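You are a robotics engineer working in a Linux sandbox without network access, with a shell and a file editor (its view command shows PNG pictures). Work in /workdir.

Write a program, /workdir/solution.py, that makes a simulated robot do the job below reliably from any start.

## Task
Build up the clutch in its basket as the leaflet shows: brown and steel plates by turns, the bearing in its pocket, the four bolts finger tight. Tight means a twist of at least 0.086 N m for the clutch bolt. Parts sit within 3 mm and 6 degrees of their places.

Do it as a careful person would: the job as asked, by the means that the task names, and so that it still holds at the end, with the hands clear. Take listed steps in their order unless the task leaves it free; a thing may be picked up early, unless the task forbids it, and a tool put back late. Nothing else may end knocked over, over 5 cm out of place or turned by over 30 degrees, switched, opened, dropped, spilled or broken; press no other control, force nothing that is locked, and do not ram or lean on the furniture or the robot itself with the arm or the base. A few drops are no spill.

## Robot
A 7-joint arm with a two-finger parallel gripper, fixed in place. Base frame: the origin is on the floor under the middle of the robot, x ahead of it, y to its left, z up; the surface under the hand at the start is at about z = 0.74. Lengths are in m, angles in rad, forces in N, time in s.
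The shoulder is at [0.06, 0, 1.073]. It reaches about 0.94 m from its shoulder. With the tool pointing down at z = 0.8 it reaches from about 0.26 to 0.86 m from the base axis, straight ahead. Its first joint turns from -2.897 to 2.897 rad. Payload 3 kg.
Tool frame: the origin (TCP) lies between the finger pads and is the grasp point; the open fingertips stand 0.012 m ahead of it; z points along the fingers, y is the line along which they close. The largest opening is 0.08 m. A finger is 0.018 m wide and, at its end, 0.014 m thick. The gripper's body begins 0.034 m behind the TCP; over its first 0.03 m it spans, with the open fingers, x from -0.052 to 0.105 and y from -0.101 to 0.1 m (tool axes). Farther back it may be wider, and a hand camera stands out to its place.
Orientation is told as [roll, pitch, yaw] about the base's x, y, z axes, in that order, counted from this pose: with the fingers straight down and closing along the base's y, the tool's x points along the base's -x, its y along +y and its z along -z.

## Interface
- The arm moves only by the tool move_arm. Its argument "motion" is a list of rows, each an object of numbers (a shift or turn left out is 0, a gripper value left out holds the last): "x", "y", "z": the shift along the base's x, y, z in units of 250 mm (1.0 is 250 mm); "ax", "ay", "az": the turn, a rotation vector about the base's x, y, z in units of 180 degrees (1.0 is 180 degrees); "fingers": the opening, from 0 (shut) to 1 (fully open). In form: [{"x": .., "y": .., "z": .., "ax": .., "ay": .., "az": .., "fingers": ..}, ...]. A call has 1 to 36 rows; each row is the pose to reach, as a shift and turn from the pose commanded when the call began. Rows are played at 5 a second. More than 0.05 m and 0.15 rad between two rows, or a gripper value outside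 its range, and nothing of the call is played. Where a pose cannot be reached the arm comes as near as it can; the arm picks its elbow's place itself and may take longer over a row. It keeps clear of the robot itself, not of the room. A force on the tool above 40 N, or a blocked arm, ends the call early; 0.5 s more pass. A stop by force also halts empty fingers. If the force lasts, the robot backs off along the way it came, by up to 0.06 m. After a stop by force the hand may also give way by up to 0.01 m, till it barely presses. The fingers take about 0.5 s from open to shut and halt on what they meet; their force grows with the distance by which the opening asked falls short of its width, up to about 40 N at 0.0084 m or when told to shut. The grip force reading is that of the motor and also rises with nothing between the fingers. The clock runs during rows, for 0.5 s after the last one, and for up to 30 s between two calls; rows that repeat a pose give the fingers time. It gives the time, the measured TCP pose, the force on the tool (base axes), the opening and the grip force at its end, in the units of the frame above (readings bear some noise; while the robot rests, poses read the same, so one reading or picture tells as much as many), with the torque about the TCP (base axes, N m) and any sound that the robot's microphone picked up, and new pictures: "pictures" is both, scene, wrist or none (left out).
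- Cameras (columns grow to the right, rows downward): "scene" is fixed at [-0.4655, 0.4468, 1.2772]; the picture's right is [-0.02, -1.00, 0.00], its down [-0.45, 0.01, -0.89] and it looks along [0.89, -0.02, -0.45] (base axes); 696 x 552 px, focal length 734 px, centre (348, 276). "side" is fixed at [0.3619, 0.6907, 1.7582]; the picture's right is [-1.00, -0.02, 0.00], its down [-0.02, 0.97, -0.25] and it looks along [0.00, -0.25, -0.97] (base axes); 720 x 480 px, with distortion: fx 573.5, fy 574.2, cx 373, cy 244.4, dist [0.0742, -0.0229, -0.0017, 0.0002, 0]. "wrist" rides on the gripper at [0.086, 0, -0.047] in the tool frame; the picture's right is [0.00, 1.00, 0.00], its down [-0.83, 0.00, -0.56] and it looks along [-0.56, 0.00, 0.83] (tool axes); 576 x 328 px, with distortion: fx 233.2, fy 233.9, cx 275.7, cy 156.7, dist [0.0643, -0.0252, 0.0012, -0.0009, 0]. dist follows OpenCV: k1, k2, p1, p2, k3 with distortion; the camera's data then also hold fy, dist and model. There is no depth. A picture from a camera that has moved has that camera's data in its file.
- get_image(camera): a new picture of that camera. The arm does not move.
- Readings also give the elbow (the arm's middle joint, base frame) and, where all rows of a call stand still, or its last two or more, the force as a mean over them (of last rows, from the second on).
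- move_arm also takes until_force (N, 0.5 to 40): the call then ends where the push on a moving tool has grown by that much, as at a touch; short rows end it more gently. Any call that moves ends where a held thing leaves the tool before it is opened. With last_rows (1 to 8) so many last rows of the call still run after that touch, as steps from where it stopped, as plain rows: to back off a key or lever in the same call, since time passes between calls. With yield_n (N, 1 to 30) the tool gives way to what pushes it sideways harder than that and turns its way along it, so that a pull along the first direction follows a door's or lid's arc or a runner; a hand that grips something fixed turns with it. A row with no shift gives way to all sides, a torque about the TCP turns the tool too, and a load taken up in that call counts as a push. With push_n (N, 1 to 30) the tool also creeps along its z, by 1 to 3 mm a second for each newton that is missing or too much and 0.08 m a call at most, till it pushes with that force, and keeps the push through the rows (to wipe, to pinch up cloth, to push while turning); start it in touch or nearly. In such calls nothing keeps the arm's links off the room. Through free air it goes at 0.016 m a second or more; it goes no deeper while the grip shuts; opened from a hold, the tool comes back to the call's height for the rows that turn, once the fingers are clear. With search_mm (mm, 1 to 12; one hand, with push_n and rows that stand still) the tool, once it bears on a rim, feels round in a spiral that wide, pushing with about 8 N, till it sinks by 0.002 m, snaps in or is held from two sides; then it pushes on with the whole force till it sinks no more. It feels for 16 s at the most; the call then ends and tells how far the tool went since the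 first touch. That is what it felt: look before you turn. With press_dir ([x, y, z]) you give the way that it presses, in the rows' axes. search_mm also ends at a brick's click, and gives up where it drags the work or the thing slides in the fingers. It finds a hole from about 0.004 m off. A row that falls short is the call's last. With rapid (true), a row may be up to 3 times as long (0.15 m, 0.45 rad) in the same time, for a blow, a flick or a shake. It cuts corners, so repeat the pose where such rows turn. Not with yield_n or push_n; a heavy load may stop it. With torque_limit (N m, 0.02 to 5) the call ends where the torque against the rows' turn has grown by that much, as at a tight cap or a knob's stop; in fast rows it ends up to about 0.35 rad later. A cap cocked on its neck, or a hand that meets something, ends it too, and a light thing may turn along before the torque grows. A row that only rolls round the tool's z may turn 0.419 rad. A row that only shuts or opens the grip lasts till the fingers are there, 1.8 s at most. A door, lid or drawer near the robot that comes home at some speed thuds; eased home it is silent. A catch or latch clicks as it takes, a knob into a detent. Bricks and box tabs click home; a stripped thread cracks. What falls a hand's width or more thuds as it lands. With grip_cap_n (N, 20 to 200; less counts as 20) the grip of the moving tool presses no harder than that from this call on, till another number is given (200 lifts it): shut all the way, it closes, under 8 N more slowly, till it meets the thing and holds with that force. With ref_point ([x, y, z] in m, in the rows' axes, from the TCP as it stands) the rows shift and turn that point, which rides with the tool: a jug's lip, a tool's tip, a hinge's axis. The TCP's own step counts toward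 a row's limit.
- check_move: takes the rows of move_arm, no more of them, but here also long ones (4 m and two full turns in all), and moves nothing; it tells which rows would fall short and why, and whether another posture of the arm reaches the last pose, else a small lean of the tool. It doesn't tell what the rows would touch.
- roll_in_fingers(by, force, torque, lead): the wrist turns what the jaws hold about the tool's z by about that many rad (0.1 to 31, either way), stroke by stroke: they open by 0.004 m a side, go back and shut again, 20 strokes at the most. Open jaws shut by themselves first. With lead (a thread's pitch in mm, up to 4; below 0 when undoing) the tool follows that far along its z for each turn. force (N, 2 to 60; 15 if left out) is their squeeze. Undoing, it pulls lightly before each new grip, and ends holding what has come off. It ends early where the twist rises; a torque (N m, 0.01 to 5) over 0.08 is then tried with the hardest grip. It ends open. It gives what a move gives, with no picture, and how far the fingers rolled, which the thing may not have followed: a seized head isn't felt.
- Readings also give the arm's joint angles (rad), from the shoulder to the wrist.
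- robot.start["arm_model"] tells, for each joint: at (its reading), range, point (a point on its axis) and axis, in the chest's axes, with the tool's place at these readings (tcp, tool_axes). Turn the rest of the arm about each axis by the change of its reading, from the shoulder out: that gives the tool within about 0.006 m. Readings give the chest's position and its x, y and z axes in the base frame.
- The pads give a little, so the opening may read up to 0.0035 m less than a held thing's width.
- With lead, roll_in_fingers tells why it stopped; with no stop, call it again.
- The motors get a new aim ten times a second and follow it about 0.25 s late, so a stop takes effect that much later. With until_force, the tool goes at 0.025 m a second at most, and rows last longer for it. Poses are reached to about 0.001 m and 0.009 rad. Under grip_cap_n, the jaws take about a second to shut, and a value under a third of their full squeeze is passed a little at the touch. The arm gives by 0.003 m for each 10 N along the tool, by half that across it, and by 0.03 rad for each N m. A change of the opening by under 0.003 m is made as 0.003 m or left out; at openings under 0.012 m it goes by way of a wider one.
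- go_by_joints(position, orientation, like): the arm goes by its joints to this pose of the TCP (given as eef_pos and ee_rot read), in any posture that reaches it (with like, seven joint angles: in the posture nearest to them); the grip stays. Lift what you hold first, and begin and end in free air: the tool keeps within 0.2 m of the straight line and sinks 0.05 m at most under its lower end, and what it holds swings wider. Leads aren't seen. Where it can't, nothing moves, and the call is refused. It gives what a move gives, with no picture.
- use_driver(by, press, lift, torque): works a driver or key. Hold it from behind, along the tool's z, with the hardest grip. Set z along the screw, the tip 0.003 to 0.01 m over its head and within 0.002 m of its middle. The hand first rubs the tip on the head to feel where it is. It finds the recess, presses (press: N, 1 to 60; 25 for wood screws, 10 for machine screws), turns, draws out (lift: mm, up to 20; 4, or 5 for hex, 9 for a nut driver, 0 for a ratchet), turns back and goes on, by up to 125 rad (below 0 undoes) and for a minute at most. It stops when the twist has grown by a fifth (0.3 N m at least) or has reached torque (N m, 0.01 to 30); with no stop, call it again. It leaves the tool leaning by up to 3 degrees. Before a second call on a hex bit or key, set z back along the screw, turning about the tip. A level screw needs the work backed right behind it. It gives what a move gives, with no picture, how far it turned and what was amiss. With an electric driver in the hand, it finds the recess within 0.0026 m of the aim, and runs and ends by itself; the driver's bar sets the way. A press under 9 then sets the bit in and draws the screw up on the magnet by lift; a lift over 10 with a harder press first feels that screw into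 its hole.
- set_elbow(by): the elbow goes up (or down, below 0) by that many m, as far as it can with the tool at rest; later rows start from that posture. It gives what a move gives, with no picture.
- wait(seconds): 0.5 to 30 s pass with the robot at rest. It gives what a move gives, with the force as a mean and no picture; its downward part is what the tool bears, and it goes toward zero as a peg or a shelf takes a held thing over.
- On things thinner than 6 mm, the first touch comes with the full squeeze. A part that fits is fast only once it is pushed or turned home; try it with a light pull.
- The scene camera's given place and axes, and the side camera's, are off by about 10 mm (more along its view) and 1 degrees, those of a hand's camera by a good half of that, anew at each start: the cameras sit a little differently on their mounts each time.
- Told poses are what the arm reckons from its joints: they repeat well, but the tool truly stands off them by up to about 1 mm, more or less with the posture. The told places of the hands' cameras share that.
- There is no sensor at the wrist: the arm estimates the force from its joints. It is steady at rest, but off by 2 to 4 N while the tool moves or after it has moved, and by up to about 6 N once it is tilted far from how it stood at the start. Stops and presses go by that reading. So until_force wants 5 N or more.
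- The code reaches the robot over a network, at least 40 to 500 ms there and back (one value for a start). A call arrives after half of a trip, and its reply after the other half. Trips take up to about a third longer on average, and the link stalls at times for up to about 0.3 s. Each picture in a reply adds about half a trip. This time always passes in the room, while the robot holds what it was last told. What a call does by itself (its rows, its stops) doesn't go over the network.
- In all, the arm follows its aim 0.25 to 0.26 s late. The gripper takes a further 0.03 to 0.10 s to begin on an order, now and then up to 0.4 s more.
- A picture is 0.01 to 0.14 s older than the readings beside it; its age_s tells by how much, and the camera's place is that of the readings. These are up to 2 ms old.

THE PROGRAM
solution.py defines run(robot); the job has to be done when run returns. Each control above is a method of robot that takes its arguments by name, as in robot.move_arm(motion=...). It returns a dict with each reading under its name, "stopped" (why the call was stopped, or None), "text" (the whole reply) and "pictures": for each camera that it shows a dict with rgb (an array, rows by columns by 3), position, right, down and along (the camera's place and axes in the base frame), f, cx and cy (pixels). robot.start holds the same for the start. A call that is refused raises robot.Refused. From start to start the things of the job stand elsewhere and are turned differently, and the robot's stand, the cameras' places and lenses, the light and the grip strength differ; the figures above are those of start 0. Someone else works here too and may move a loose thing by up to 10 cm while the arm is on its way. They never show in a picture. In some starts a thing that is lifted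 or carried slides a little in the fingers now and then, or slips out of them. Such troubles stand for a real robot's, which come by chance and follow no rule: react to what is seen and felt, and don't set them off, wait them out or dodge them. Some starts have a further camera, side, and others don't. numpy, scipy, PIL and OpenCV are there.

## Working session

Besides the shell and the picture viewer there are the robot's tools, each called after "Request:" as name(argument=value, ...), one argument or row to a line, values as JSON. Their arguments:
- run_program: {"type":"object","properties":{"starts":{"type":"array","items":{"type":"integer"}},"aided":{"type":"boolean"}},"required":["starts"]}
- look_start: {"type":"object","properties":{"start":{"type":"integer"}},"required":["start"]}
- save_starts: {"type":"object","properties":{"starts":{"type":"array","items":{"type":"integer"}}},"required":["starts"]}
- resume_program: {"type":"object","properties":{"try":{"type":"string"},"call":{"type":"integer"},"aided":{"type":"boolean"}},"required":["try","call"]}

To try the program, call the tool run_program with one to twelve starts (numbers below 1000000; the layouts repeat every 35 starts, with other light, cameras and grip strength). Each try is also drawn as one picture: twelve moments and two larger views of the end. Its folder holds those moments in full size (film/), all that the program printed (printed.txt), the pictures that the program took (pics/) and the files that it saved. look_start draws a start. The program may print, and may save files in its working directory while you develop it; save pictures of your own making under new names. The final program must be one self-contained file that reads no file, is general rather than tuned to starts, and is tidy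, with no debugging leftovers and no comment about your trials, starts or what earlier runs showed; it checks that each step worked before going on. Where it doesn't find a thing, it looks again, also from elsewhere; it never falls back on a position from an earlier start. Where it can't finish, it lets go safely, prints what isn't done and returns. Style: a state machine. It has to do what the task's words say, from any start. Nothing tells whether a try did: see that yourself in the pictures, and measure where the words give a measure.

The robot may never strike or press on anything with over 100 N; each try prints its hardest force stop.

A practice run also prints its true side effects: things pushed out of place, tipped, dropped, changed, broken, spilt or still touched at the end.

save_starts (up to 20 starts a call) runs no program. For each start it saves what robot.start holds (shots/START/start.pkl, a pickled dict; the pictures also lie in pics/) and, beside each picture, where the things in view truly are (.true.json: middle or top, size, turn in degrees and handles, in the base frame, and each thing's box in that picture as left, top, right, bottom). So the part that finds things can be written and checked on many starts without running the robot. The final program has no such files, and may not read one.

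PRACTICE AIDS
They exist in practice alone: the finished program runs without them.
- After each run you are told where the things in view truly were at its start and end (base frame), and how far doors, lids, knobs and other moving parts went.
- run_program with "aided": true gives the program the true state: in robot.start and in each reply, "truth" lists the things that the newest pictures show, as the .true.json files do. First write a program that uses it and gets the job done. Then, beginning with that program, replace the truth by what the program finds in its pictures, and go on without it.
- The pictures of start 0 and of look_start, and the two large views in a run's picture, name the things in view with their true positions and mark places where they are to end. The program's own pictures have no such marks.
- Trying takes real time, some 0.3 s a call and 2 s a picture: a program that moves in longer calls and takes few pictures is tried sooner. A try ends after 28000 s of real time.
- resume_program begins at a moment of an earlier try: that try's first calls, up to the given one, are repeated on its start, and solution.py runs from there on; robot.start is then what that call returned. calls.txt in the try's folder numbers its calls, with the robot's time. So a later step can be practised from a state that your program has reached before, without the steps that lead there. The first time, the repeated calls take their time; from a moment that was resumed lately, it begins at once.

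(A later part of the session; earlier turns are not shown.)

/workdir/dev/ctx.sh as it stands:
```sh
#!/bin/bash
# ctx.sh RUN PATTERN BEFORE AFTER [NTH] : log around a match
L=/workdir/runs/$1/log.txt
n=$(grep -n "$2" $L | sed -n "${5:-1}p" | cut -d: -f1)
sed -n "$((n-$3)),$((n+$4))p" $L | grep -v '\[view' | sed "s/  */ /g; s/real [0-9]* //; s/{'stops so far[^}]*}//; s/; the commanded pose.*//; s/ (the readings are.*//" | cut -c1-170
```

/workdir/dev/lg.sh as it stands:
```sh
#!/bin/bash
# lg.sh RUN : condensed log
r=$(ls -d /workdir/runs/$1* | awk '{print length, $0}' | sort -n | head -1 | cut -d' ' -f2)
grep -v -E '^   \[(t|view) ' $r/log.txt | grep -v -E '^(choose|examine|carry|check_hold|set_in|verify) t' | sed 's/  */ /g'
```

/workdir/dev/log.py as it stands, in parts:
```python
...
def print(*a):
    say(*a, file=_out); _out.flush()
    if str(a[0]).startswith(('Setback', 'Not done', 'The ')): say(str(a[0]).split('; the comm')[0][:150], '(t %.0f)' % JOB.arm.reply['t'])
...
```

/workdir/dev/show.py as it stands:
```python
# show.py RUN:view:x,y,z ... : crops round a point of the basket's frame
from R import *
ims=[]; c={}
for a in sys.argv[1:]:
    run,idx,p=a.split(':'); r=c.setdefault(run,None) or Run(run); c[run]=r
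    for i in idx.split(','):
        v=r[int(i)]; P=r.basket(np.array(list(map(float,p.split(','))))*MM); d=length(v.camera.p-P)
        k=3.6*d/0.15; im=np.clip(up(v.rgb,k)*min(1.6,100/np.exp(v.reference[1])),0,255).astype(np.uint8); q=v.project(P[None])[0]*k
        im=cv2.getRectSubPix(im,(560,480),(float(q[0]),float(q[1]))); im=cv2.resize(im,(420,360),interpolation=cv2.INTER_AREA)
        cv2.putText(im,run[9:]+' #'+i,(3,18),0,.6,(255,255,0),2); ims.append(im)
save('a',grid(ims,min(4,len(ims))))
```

```bash
cd /workdir/dev; grep -n -A12 "verify t 240" ../runs/039_start116/log.txt | grep view; cat > y6.py <<'EOF'
import re,glob,collections
out=collections.defaultdict(list)
for f in sorted(glob.glob('/workdir/runs/0[23]*/log.txt')):
    if int(f.split('/')[3][:3])<26: continue
    s=open(f).read(); kind=None
    L=s.splitlines()
    for i,l in enumerate(L):
        m=re.match(r'   measure ([a-z ]+) q',l)
        if m: kind=m.group(1)
        if l.startswith('   part at'):
            z=float(l.split()[-1].strip(']') or l.split()[-2]); srch=i+2<len(L) and 'searched' in L[i+2]
            F=re.search(r'F \[([^\]]*)\]',L[i+1]).group(1) if srch else ''
            out[kind].append((z,srch,f.split('/')[3],F,L[i+2][22:] if srch else ''))
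for k,v in out.items():
    print(k,len(v),'searched',sum(x[1] for x in v))
    if 'plate' in k and 'lifter' not in k:
        for x in v:
            if x[1]: print('    ',x)
EOF
python3 y6.py
```

```text
152-   [view 27]
156-   [view 28]
160-   [view 29]
brown plate 319 searched 22
     (86.92, True, '026_start36', '1.0, 1.6, 6.0, -0.04', '-0.25 -3.33 86.52]')
     (61.27, True, '026_start36', '-1.1, -0.7, 0.3, -0.07', '-0.03  0.81 50.36]')
     (58.91, True, '026_start36', '-4.9, -3.1, 6.6, -0.1', ' 1.46  1.97 58.21]')
     (57.13, True, '026_start36', '1.3, -1.5, 8.3, -0.16', ' 1.8   3.81 57.23]')
     (58.87, True, '026_start36', '-1.3, 0.3, 0.8, 0.0', ' 1.17  2.92 58.77]')
     (87.06, True, '026_start39', '-0.1, -2.5, 0.8, 0.05', ' 0.75  5.48 76.69]')
     (61.83, True, '026_start39', '0.2, -2.7, 1.8, 0.19', ' 0.45 -0.44 51.08]')
     (56.22, True, '026_start39', '2.7, -0.2, 4.5, 0.03', '-0.64 -0.8  51.13]')
     (61.55, True, '026_start39', '-0.6, -2.4, 2.5, 0.14', ' 0.99 -0.25 54.25]')
     (56.59, True, '026_start47', '0.6, 7.0, 5.5, -0.03', '-0.44 -0.67 56.19]')
     (91.71, True, '026_start53', '-1.0, 1.0, 8.8, 0.03', ' 2.53 -2.04 90.41]')
     (91.55, True, '026_start53', '-1.8, 2.9, 9.1, -0.13', ' 2.89  2.25 90.45]')
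     (90.96, True, '026_start53', '-2.7, 0.4, 8.0, 0.1', ' 1.22 -1.37 89.97]')
     (90.87, True, '026_start53', '-0.2, 2.1, 8.3, 0.04', ' 1.29 -2.2  89.77]')
     (91.22, True, '026_start53', '-0.3, 0.3, 7.3, 0.07', ' 2.21 -1.31 90.02]')
     (90.98, True, '026_start53', '1.7, 0.2, 8.2, 0.08', ' 1.95 -0.94 89.68]')
     (91.16, True, '026_start53', '2.1, -0.4, 8.3, 0.08', ' 0.02 -2.37 89.86]')
     (55.64, True, '026_start62', '3.5, 3.0, 7.1, -0.04', '-4.62 -1.04 54.74]')
     (55.62, True, '026_start62', '1.2, -0.6, 10.1, -0.17', '-4.51 -0.85 55.03]')
     (55.65, True, '026_start62', '2.1, 0.4, 8.7, 0.02', '-3.02  2.72 55.25]')
     (55.6, True, '026_start62', '-1.7, 0.0, 8.5, 0.05', ' 3.21  0.09 54.99]')
     (55.53, True, '026_start62', '0.0, 0.3, 6.1, -0.14', ' 1.45  2.65 55.13]')
steel plate 233 searched 107
     (67.5, True, '026_start36', '2.2, 3.8, 5.9, 0.08', '-0.47  0.16 50.6 ]')
     (54.62, True, '026_start44', '3.0, 3.2, 4.8, 0.07', '-0.63  0.21 54.62]')
     (67.82, True, '026_start44', '-1.2, 0.0, -0.6, 0.15', ' 0.02  0.56 54.53]')
     (54.67, True, '026_start44', '-2.5, -0.6, 9.1, -0.06', ' 0.2  -0.15 54.57]')
     (54.68, True, '026_start44', '-3.2, -3.1, 8.6, -0.02', ' 0.32 -0.31 54.48]')
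     (67.98, True, '026_start44', '0.0, -0.8, 1.3, 0.2', ' 0.13 -0.37 49.78]')
     (67.97, True, '026_start44', '-0.5, -0.9, 1.5, 0.23', ' 0.32  0.59 51.47]')
     (54.57, True, '026_start44', '1.8, -1.2, 6.7, 0.03', ' 0.32  0.27 53.67]')
     (58.28, True, '026_start53', '0.2, 0.7, 2.3, 0.16', ' 0.08  0.47 45.78]')
     (67.7, True, '026_start59', '-1.0, -0.9, 0.4, 0.05', '-0.29 -0.25 57.6 ]')
     (67.8, True, '026_start59', '-0.2, -1.7, -0.2, 0.01', ' 0.03 -0.31 57.81]')
     (57.69, True, '026_start59', '0.5, 2.2, 8.1, -0.03', '-0.53 -0.27 57.59]')
     (58.3, True, '026_start59', '1.0, -0.3, 6.9, 0.2', ' 1.35 -0.2  54.1 ]')
     (57.72, True, '026_start59', '-3.6, 2.0, 8.5, -0.02', '-0.49  0.08 57.42]')
     (67.96, True, '026_start68', '-1.6, -1.9, 1.2, -0.27', '-0.15  0.02 50.36]')
     (67.74, True, '026_start68', '-0.7, -0.9, 1.4, -0.16', ' 0.14 -0.67 51.74]')
     (67.99, True, '026_start68', '-0.6, 0.4, 2.3, -0.29', ' 0.06 -0.2  51.39]')
     (67.91, True, '027_start36', '-2.4, -0.7, -0.3, 0.0', '-0.35  0.42 50.31]')
     (67.78, True, '027_start39', '1.1, -3.0, 1.6, 0.06', '-0.46  0.34 49.08]')
     (67.59, True, '027_start44', '1.2, 0.6, -0.2, 0.28', ' 0.04 -0.42 49.19]')
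     (67.65, True, '027_start47', '7.2, 7.1, 1.8, -0.14', '-0.26 -0.09 50.04]')
     (67.99, True, '027_start53', '0.7, -1.3, 0.8, 0.13', '-0.17  0.02 49.7 ]')
     (67.8, True, '027_start62', '0.5, -0.1, 0.5, 0.05', ' 0.12 -0.23 49.  ]')
     (67.95, True, '027_start68', '-1.8, -1.8, 1.0, -0.04', '-0.3   0.   50.15]')
     (67.59, True, '027_start68', '-1.0, -1.7, 3.2, 0.02', '-0.17 -0.21 50.29]')
     (67.82, True, '027_start68', '-2.4, -0.1, 1.6, 0.05', ' 0.01 -0.38 47.52]')
     (67.82, True, '028_start72', '-2.9, -1.3, 2.6, 0.03', ' 0.22 -0.01 47.02]')
     (67.55, True, '028_start75', '-0.5, -0.7, 0.6, 0.19', '-0.14 -0.16 50.05]')
     (67.94, True, '028_start75', '-1.4, -1.8, 1.0, 0.1', '-0.54 -0.05 49.14]')
     (67.85, True, '028_start76', '1.2, -5.2, 7.3, 0.11', ' 0.49  0.15 50.35]')
     (67.74, True, '028_start77', '6.6, -9.1, 9.1, -0.08', '-0.5   0.15 49.14]')
     (67.98, True, '028_start77', '-1.6, -3.0, -0.8, 0.04', '-0.15 -0.16 49.57]')
     (67.43, True, '028_start78', '-1.6, 1.0, 9.8, 0.0', ' 0.52  0.28 50.03]')
     (67.91, True, '028_start80', '-0.2, -0.5, 0.1, 0.22', '-0.53 -0.03 50.11]')
     (67.8, True, '028_start80', '1.0, -0.1, 0.7, 0.19', '-0.28  0.5  49.6 ]')
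     (67.63, True, '028_start80', '0.4, -0.5, 1.9, 0.15', '-0.11  0.24 50.33]')
     (67.85, True, '028_start83', '-1.5, -0.6, 3.3, 0.19', ' 0.02 -0.53 49.95]')
     (67.67, True, '028_start83', '-0.5, -1.2, 2.6, 0.02', '-0.07 -0.25 49.77]')
     (67.77, True, '028_start84', '-0.8, 0.8, 0.9, 0.22', ' 0.1  -0.08 49.67]')
     (67.24, True, '028_start84', '-0.9, 1.0, 2.0, 0.2', '-0.05  0.44 49.64]')
     (67.75, True, '028_start84', '-0.7, 0.3, 2.7, 0.15', '-0.26  0.02 49.25]')
     (68.07, True, '028_start85', '-1.1, -1.1, 1.1, 0.22', '-0.36  0.03 50.17]')
     (67.75, True, '029_start16', '0.6, 1.0, 0.8, 0.06', '-0.3  -0.08 50.85]')
     (67.54, True, '029_start19', '-0.9, 0.6, 0.4, -0.02', ' 0.18 -0.37 49.94]')
     (67.72, True, '029_start19', '-1.4, 1.8, -0.5, -0.05', ' 0.17 -0.45 50.02]')
     (67.85, True, '029_start20', '-2.0, 0.0, -0.6, 0.16', '-0.18 -0.66 50.65]')
     (67.91, True, '029_start20', '-0.6, -1.4, -0.4, 0.06', ' 0.06  0.52 50.41]')
     (67.81, True, '029_start20', '-1.8, 0.5, -0.3, 0.13', '-0.52 -0.07 47.61]')
     (67.89, True, '029_start21', '-1.0, 0.0, 0.5, -0.09', ' 0.27 -0.36 49.89]')
     (67.87, True, '029_start22', '0.9, 0.8, 0.1, 0.06', ' 0.06  0.38 50.57]')
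     (67.66, True, '029_start22', '-0.5, -0.5, 0.3, 0.02', ' 0.15 -0.54 50.26]')
     (67.89, True, '029_start22', '0.2, 0.3, -0.5, 0.01', ' 0.05 -0.1  48.59]')
     (67.54, True, '029_start25', '1.4, -2.4, -0.7, -0.06', '-0.06  0.36 49.83]')
     (67.85, True, '029_start25', '0.1, -0.5, 0.4, -0.12', '-0.1   0.04 49.55]')
     (67.79, True, '029_start29', '0.0, 1.8, 0.7, -0.06', '-0.46 -0.12 49.29]')
     (68.11, True, '029_start29', '1.7, -0.1, -0.4, 0.08', ' 0.21 -0.52 49.21]')
     (68.0, True, '029_start30', '0.6, -1.4, 1.9, -0.07', '-0.12  0.33 48.99]')
     (70.13, True, '030_start16', '-0.8, 1.1, -0.6, 0.01', ' 7.31 -0.77 47.94]')
     (67.9, True, '030_start34', '-0.4, 0.0, 0.2, -0.04', '-0.06 -0.51 47.2 ]')
     (67.72, True, '030_start34', '-1.0, 2.5, 9.2, -0.01', ' 0.28  0.17 47.32]')
     (67.3, True, '031_start31', '3.3, 0.5, 4.3, 0.0', '-0.15  0.19 50.3 ]')
     (68.09, True, '031_start34', '0.0, 0.7, 0.0, -0.03', '-0.3   0.38 49.39]')
     (67.2, True, '033_start16', '2.2, 5.3, 4.6, 0.28', '-0.42 -0.11 49.9 ]')
     (67.6, True, '033_start16', '-0.6, -0.2, 0.6, 0.17', ' 0.19 -0.19 49.5 ]')
     (80.25, True, '033_start17', '0.2, 3.7, 0.1, -0.06', '-0.03 -0.21 49.55]')
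     (67.72, True, '033_start19', '-0.5, 0.7, -0.2, -0.02', ' 0.28  0.37 49.72]')
     (68.02, True, '033_start19', '-0.9, 0.8, -0.2, -0.01', ' 0.19  0.65 49.62]')
     (80.26, True, '033_start19', '-0.4, 1.5, 0.7, 0.02', ' 0.52  0.18 49.56]')
     (67.87, True, '033_start20', '-1.7, 0.8, -1.5, 0.12', '-0.15 -0.59 50.77]')
     (67.5, True, '033_start21', '6.7, -0.5, 8.0, -0.06', '-0.19 -0.02 48.7 ]')
     (67.8, True, '033_start22', '-0.7, -0.6, -0.2, 0.07', ' 0.06 -0.43 50.1 ]')
     (67.23, True, '033_start22', '-4.4, 1.5, 9.2, 0.03', '-0.43 -0.15 49.23]')
     (67.34, True, '033_start25', '-2.2, 1.3, 9.3, -0.09', ' 0.58  0.23 49.24]')
     (67.92, True, '038_start100', '0.0, 0.6, 3.3, 0.4', '-0.56 -0.07 50.62]')
     (67.74, True, '038_start100', '0.0, 1.8, 3.2, 0.24', '-0.36 -0.08 50.05]')
     (67.18, True, '038_start101', '2.7, 9.2, 1.7, 0.21', '-0.66  0.01 50.78]')
     (68.04, True, '038_start102', '0.7, -0.3, -0.2, 0.17', ' 0.04 -0.41 49.05]')
     (67.76, True, '038_start107', '2.5, 3.8, 2.6, -0.13', '-0.27  0.38 47.96]')
     (67.92, True, '038_start110', '0.1, -0.2, 0.0, -0.03', ' 0.08 -0.29 49.12]')
     (68.12, True, '038_start110', '1.8, -0.9, 0.2, -0.13', '-0.01  0.35 49.92]')
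     (68.0, True, '038_start110', '0.5, -1.6, 1.9, -0.1', '-0.49  0.23 49.6 ]')
     (67.67, True, '038_start111', '1.3, 0.6, -2.0, 0.01', ' 0.08 -0.25 50.47]')
     (67.31, True, '038_start111', '-0.9, 4.0, 6.5, -0.21', '-0.16 -0.32 49.81]')
     (67.66, True, '038_start112', '-0.9, -12.1, 9.7, 0.14', ' 0.17  0.44 49.76]')
     (68.02, True, '038_start112', '0.9, -0.7, -1.1, 0.11', ' 0.08 -0.42 49.22]')
     (67.8, True, '038_start112', '2.6, -0.2, 0.3, 0.21', ' 0.06  0.09 49.9 ]')
     (67.37, True, '038_start93', '1.1, 3.4, 5.9, 0.07', '-0.55 -0.12 49.67]')
     (67.7, True, '038_start93', '-6.0, -1.8, 9.9, 0.06', ' 0.01 -0.55 49.7 ]')
     (67.36, True, '038_start96', '0.5, 3.3, 6.9, 0.2', '-0.41 -0.13 49.56]')
     (67.86, True, '038_start96', '0.0, 3.6, 0.1, 0.19', '-0.01  0.15 48.76]')
     (67.84, True, '038_start99', '0.0, 0.5, 1.3, 0.02', ' 0.15 -0.57 50.24]')
     (67.59, True, '038_start99', '-0.4, 0.1, 2.6, 0.11', '-0.07 -0.3  49.79]')
     (67.96, True, '039_start113', '-1.7, 0.3, 0.7, 0.14', '-0.37  0.05 50.46]')
     (67.55, True, '039_start113', '3.5, 1.6, 6.4, 0.1', '-0.09  0.61 49.94]')
     (67.62, True, '039_start114', '-0.6, -1.3, 2.1, 0.06', '-0.3  -0.08 48.52]')
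     (67.8, True, '039_start115', '-0.1, 0.0, 0.8, 0.1', '-0.45  0.21 50.  ]')
     (67.95, True, '039_start116', '8.5, 12.8, 3.7, -0.05', '-0.26 -0.18 49.65]')
     (68.15, True, '039_start116', '0.0, -0.4, 1.9, -0.09', ' 0.51  0.22 50.55]')
     (67.7, True, '039_start118', '-1.1, 0.7, -1.2, 0.08', '-0.22  0.22 50.5 ]')
     (67.61, True, '039_start118', '-0.5, 0.1, -1.3, 0.09', '-0.49  0.11 50.81]')
     (67.63, True, '039_start119', '-0.4, 0.2, 0.5, 0.08', '-0.04  0.36 49.73]')
     (67.94, True, '039_start119', '0.7, -0.3, -0.1, 0.03', '-0.4  -0.13 49.64]')
     (67.94, True, '039_start120', '-1.1, -0.4, -0.8, -0.01', '-0.37 -0.12 49.04]')
     (67.37, True, '039_start120', '7.2, 0.8, 7.9, -0.01', '-0.57 -0.28 49.07]')
     (68.0, True, '039_start122', '-0.2, 0.1, 1.6, 0.17', '-0.02  0.27 50.2 ]')
     (67.95, True, '039_start123', '-0.9, -0.2, 0.6, -0.02', ' 0.36 -0.47 49.95]')
     (68.1, True, '039_start136', '0.6, -0.2, 1.2, 0.04', '-0.02 -0.02 49.9 ]')
pressure plate 60 searched 0
spring 239 searched 5
lifter plate 56 searched 0
bearing 48 searched 9
bolt 365 searched 0
```

```bash
cd /workdir/dev; cat > y7.py <<'EOF'
import re,glob,numpy as np
np.set_printoptions(suppress=True,precision=2,linewidth=200)
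rows=[]
def num(l,k): return np.array(re.search(k+r' \[([^\]]*)\]',l).group(1).replace(',',' ').split(),float)
for f in sorted(glob.glob('/workdir/runs/0[23]*/log.txt')):
    if int(f.split('/')[3][:3])<27: continue
    L=open(f).read().splitlines(); kind=None
    for i,l in enumerate(L):
        m=re.match(r'   measure ([a-z ]+) q',l)
        if m: kind=m.group(1)
        if 'searched' in l and kind=='steel plate':
            t0=float(re.search(r'\[t ([\d.]+)',L[i-3]).group(1)); t1=float(re.search(r'\[t ([\d.]+)',L[i-1]).group(1))
            rows.append(np.r_[num(L[i-1],'F')[:3],num(L[i+1],'err')[:2],num(L[i-1],'err')[5],num(L[i+1],'err')[5],t1-t0])
R=np.array(rows); print(len(R)); o=np.argsort(-np.hypot(R[:,0],R[:,1])); print(R[o][:26])
print('yaw after search',np.percentile(np.abs(R[:,5]),[50,75,90,100]),'dur',np.percentile(R[:,7],[0,25,50,75,100]))
k=np.linalg.lstsq(R[:,:2].reshape(-1,1),R[:,3:5].ravel(),rcond=None)[0]; print(k, np.percentile(np.hypot(*(R[:,3:5]-k*R[:,:2]).T),[50,90,100]),np.percentile(np.hypot(*R[:,3:5].T),[50,90,100]))
EOF
python3 y7.py; timeout 300 python3 show.py 039_start116:27,28,29,30:0,0,45
```

```text
90
[[  8.5  12.8   3.7   0.1  -3.7 -42.    6.9  18.8]
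 [ -0.9 -12.1   9.7  -0.2   1.1 -21.    0.   18.3]
 [  6.6  -9.1   9.1  -1.9   1.    4.   -0.   18.4]
 [  7.2   7.1   1.8  -1.6  -0.7  17.   -2.   18.4]
 [  2.7   9.2   1.7   0.1  -2.  -16.   -7.   18.5]
 [  7.2   0.8   7.9  -1.5  -0.4  17.   -2.   18.3]
 [  6.7  -0.5   8.   -1.1  -0.1 -55.    0.   18.2]
 [ -6.   -1.8   9.9   0.3  -0.1 -31.    2.   18.2]
 [  2.2   5.3   4.6  -0.5  -1.  -13.   -7.   18.4]
 [  1.2  -5.2   7.3  -1.1   1.4 -61.    1.   18.3]
 [ -4.4   1.5   9.2   0.7  -0.5 -26.    2.   18.5]
 [  2.5   3.8   2.6  -1.4  -1.8   7.    2.   18.6]
 [ -0.9   4.    6.5  -0.3  -0.1   4.    1.   18.4]
 [  3.5   1.6   6.4  -0.6  -0.9 -72.    2.   18.2]
 [  0.2   3.7   0.1   0.1  -0.1   2.    0.    5.7]
 [  0.    3.6   0.1   0.    0.    0.    0.    3.2]
 [  1.1   3.4   5.9  -0.9  -1.1   1.    4.   18.3]
 [ -1.6  -3.   -0.8   0.1   0.  -12.    0.    7.7]
 [  3.3   0.5   4.3   0.3   0.2  -8.    2.   18.2]
 [  0.5   3.3   6.9  -1.2  -1.1  17.    2.   18.5]
 [  1.1  -3.    1.6   0.    0.1   1.9  -0.    4.1]
 [ -2.9  -1.3   2.6   0.    0.1   1.    0.    5.4]
 [  1.4  -2.4  -0.7  -0.1   0.   -6.    0.    5. ]
 [ -1.    2.5   9.2  -0.2  -0.3   2.   -0.   18.5]
 [  2.6  -0.2   0.3   0.    0.   -0.   -0.    4.8]
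 [ -2.2   1.3   9.3   0.3  -0.4  18.    7.   18.2]]
yaw after search [ 2.    8.75 17.1  72.  ] dur [ 3.2  4.8  5.2  5.9 18.8]
[-0.15] [0.24 0.7  2.26] [0.1  1.15 3.7 ]
```

View /workdir/v/a.png

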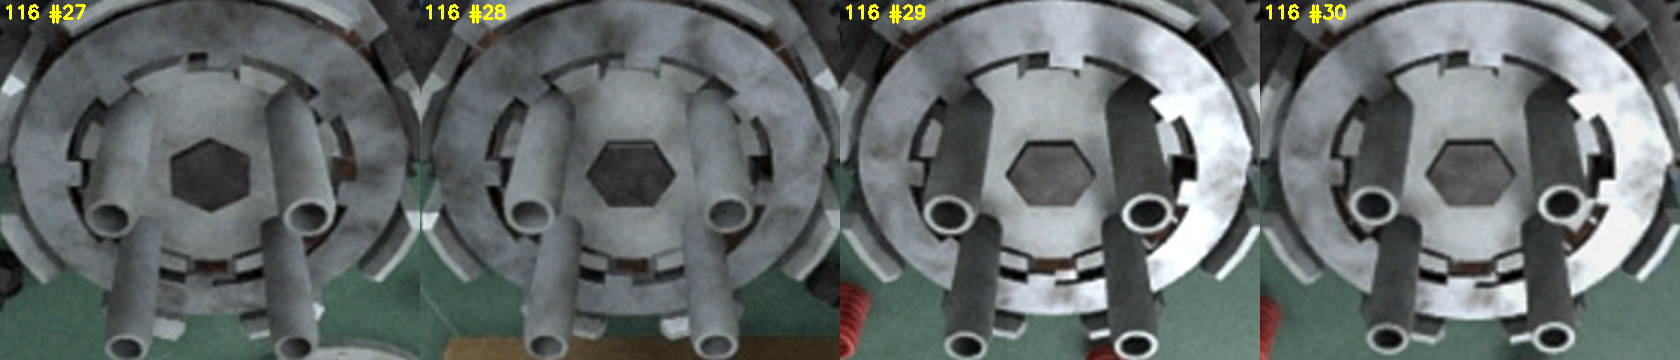

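```bash
cd /workdir/dev; ./ctx.sh 039_start117 'Setback: the fingers missed' 14 2 | cut -c1-170; echo ...; ./ctx.sh 039_start117 'has slipped' 16 1 | cut -c1-170;  echo ...; ./lg.sh 039_start117 | grep -B4 "cannot be reached" | head -12; grep -n "view" ../runs/039_start117/log.txt | sed -n 38,66p | tr -d ' \n'; grep -n "Setback\|^pick" ../runs/039_start117/log.txt | head -12 | tr '\n' ' '
```

```text
examine t 307
 [t 314.2 n28 p [771.2 465.3 809.2] err [ 0.1 0.2 -0.3 3.8 -1.1 -5.3] F [1.1, 0.9, -1.2, -0.13] w 80.1 g 0 ]
 [t 316.7 n5 p [770.6 465.1 799.5] err [ 0.1 0.3 0. -5. -3.3 3.5] F [1.0, 1.1, -0.4, 0.0] w 80.1 g 0 ]
 measure steel plate q 0.93 at [ 169.41 -164.52 7.33] tilt 7.0
plan t 317
 grasp cost 10.29 own 6.53 final False twist 195 lean 35 r 868 yaw -174 room 26 obstruction 0.00 tips 1.7
pick t 317
 [t 321.4 n8 p [785.7 474.5 789.6] err [-0.7 0. -0.1 0.5 2.6 -3.1] F [1.2, 1.4, 0.4, -0.13] w 25.9 g 0 ]
 hover q 0.93 n 138 moved [-0.12 0.04 -0.06 0.62 -0.74 0.77]
 [t 324.9 n12 p [785.8 474.5 759.6] err [0.1 0. 0. 0. 0. 0. ] F [1.0, 2.0, 1.1, -0.24] w 25.9 g 0 ]
 [t 326.3 n2 p [785.8 474.3 760. ] err [ 0.1 -0.2 0.4 1.1 1.3 1.1] F [2.3, 2.7, 1.1, -0.14] w 50.0 g 0 ]
Setback: the fingers missed the steel plate
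recover t 326
 [t 329.5 n2 p [785.7 474.4 760.1] err [-0.1 0. 0.1 0. 0. 0. ] F [2.3, 3.2, 0.5, -0.16] w 24.1 g 0 ]
...
 rack 0.16 at [ 102.56 -224.96 0. ] yaw 0
 grasp cost 7.78 own 4.02 final False twist 195 lean 45 r 881 yaw -177 room 26 obstruction 0.00 tips 3.6
 measure brown plate q 0.63 at [120.3 222.05 12.34] tilt 0.4
 measure brown plate q 0.12 at [-163.87 275.8 13.24] tilt 0.2
 measure brown plate q 0.14 at [-164.01 2.1 12.81] tilt 0.2
 measure brown plate q 0.17 at [ 92.44 -169.76 12.78] tilt 0.0
 measure brown plate q 0.16 at [126.82 280.15 13.67] tilt 0.1
pick t 376
 [t 383.5 n7 p [811.7 460.6 787.4] err [ 0.6 -0.3 -0.1 -2.3 3.4 0.8] F [0.6, 2.0, -0.9, 0.04] w 26.2 g 0 ]
 hover q 0.90 n 119 moved [ 0.02 -0.18 -0.18 -0.52 -0.48 -0.22]
 [t 387.1 n12 p [811.9 461.4 759.7] err [0.2 0.8 0.3 0. 0. 0. ] F [1.8, 2.0, 0.9, -0.2] w 26.2 g 0 ]
 [t 393.1 n2 p [812. 461.3 759.7] err [0.3 0.7 0.3 0. 0. 0. ] F [2.1, 2.2, 0.6, -0.2] w 36.4 g 0 ]
 [t 394.7 n4 p [811.4 461.1 784. ] err [-0.3 0.5 -0.4 1.5 -1.4 -0. ] F [1.3, 1.2, -1.1, -0.33] w 36.4 g 0 ]
put_down t 395
 [t 400.5 n21 p [735.3 347.5 793. ] err [-0. 0.7 -0.3 -2.6 2.1 0.2] F [1.9, 0.1, 0.4, -0.24] w 50.0 g 0 ]
Setback: the steel plate has slipped out of the fingers
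recover t 400
...
 measure steel plate q 0.09 at [ 204.21 -192.9 2.19] tilt 0.1
 measure steel plate q 0.91 at [ 143.69 -147.89 2.11] tilt 0.1
plan t 500
 rack 0.12 at [ 111.91 -215.79 0. ] yaw 18
Setback: the steel plate cannot be reached
--
 measure steel plate q 0.10 at [198.28 -96.01 2.09] tilt 0.1
 measure steel plate q 0.92 at [ 143.81 -148.05 2.35] tilt 0.1
plan t 567
 rack 0.12 at [ 112.04 -215.96 0. ] yaw 18
Setback: the steel plate cannot be reached
--
187:[view37]199:[view38]205:[view39]207:[view40]214:[view41]224:[view42]225:[view43]237:[view44]243:[view45]245:[view46]251:[view47]261:[view48]263:[view49]265:[view50]267:[view51]269:[view52]271:[view53]273:[view54]283:[view55]285:[view56]297:[view57]310:[view58]312:[view59]314:[view60]316:[view61]318:[view62]322:[view63]324:[view64]326:[view65]46:pick t 68 91:pick t 118 136:pick t 175 173:pick t 220 212:pick t 270 249:pick t 317 255:Setback: the fingers missed the steel plate 295:pick t 376 304:Setback: the steel plate has slipped out of the fingers 359:Setback: the steel plate cannot be reached 401:Setback: the steel plate cannot be reached 443:Setback: the steel plate cannot be reached 
```

```bash
cd /workdir/dev; ./ctx.sh 039_start120 'held thing left' 12 1 | cut -c1-170; ./lg.sh 039_start120 | sed -n '/held thing left/,$p' | grep -v "stroke\|q 0.[012]" | cut -c1-140 | sed -n 1,70p
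```

```text
plan t 1024
 grasp cost 1.01 own 0.21 final True twist 78 lean 12 r 494 yaw 71 room 22 obstruction 0.00 tips 1.0
pick t 1024
 [t 1033.3 n27 p [450.1 302.6 786. ] err [-0.2 -0. -0.1 -7.5 0.7 2.7] F [-1.4, -0.2, -0.1, -0.1] w 21.6 g 0 ]
 hover q 0.19 n 50 moved [-0.13 -0.01 0.02 -0.07 -0.04 0.04]
 [t 1035.0 n4 p [450.1 302.5 786. ] err [ 0. -0.1 0. -0.3 0.9 -0.6] F [-0.9, 0.0, -0.1, -0.14] w 21.6 g 0 ]
 [t 1038.3 n13 p [450.5 302.6 754.8] err [ 0.4 0. -0.2 -0.3 0.9 -0.6] F [-1.5, 0.0, 0.3, -0.05] w 21.6 g 0 ]
 [t 1039.5 n2 p [450.6 302.5 754.8] err [ 0.5 -0.1 -0.2 1.5 -2.6 -1.4] F [-1.6, -0.1, 0.9, -0.04] w 14.0 g 39 ]
 [t 1041.0 n4 p [450.2 302. 780.2] err [ 0.1 -0.6 0.2 1.5 -2.6 -1.4] F [-1.1, -0.3, 0.6, -0.27] w 14.0 g 39 ]
carry t 1041
 release at [ 0. 0. 92.], twist -82 lean 89 w 14.0
 [t 1043.2 n28 p [452.7 339.9 804.6] err [ -11. -172.8 -47.7 1248.5 -1599.9 1168.8] F [-2.8, -2.4, 1.1, -0.19] w 0.0 g 31 stopped in row 6: the held thing left the tool
Setback: the arm was stopped on its way: stopped in row 6: the held thing left the tool
Setback: the arm was stopped on its way: stopped in row 6: the held thing left the tool; the commanded pose is now the measured one
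recover t 1043
search_basket t 1047
 stray bolt q 0.62 n 258 at [ 47.79 -75.53 7.65] tilt 101.3
plan t 1069
 grasp cost 4.77 own 1.69 final False twist 92 lean 10 r 695 yaw 93 room 24 obstruction 0.00 tips 1.5
pick t 1069
 hover q 0.41 n 44 moved [-0.13 -0.12 0.03 -0.33 -0.12 -0.19]
put_down t 1103
 measure bolt q 0.65 at [-125.52 -129.18 7. ] tilt 103.6
plan t 1127
 grasp cost 1.06 own 0.21 final True twist 76 lean 12 r 520 yaw 70 room 22 obstruction 0.00 tips 0.9
pick t 1127
 release at [ 0. 0. 92.], twist -83 lean 91 w 14.0
 off by [ 0.21 -0.42 -0.29 -0.54 2.73 -1.18]
 part at [-0.23 -0.07 91.83]
centre_bolt t 1156
 release at [-17.68 17.68 79.4 ], twist 51 lean 0 w 12.2
 off by [-0.36 -0.55 -0.1 0.52 -1.93 -1.11]
 part at [-17.37 17.6 84.7 ]
run_down t 1180
 seated q 0.60 n 44 off [-0.01 -0.34 0.01 0.05 0.15 -0. ]
Setback: the bolt is not where it was
recover t 1274
survey t 1279
 measure bolt q 0.46 at [-142.57 -1.96 8.29] tilt 102.2
Setback: the bolt is not where it was
recover t 1324
survey t 1329
 measure bolt q 0.30 at [-140.2 -3.07 7.39] tilt 101.0
Setback: no bolt is in sight
recover t 1388
search_basket t 1396
survey t 1415
Setback: no bolt is in sight
recover t 1487
search_basket t 1500
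survey t 1518
 measure bolt q 0.33 at [-139.91 -3.05 7.38] tilt 101.0
Setback: the bolt is not where it was
recover t 1605
survey t 1609
 measure bolt q 0.34 at [-240.34 -195.14 9.18] tilt 76.5
Setback: the bolt is not where it was
recover t 1672
survey t 1675
 measure bolt q 0.35 at [-139.87 -3.42 6.95] tilt 72.2
Setback: the bolt is not where it was
recover t 1754
survey t 1758
Setback: no bolt is in sight
recover t 1802
search_basket t 1811
survey t 1831
 measure bolt q 0.43 at [-140.16 -2.57 7.42] tilt 101.0
Setback: the bolt is not where it was
recover t 1923
survey t 1927
Setback: no bolt is in sight
recover t 1971
search_basket t 1980
survey t 1999
 measure bolt q 0.43 at [-140.51 -2.46 7.42] tilt 101.0
Setback: the bolt is not where it was
recover t 2088
survey t 2092
Setback: no bolt is in sight
recover t 2136
search_basket t 2148
survey t 2167
```

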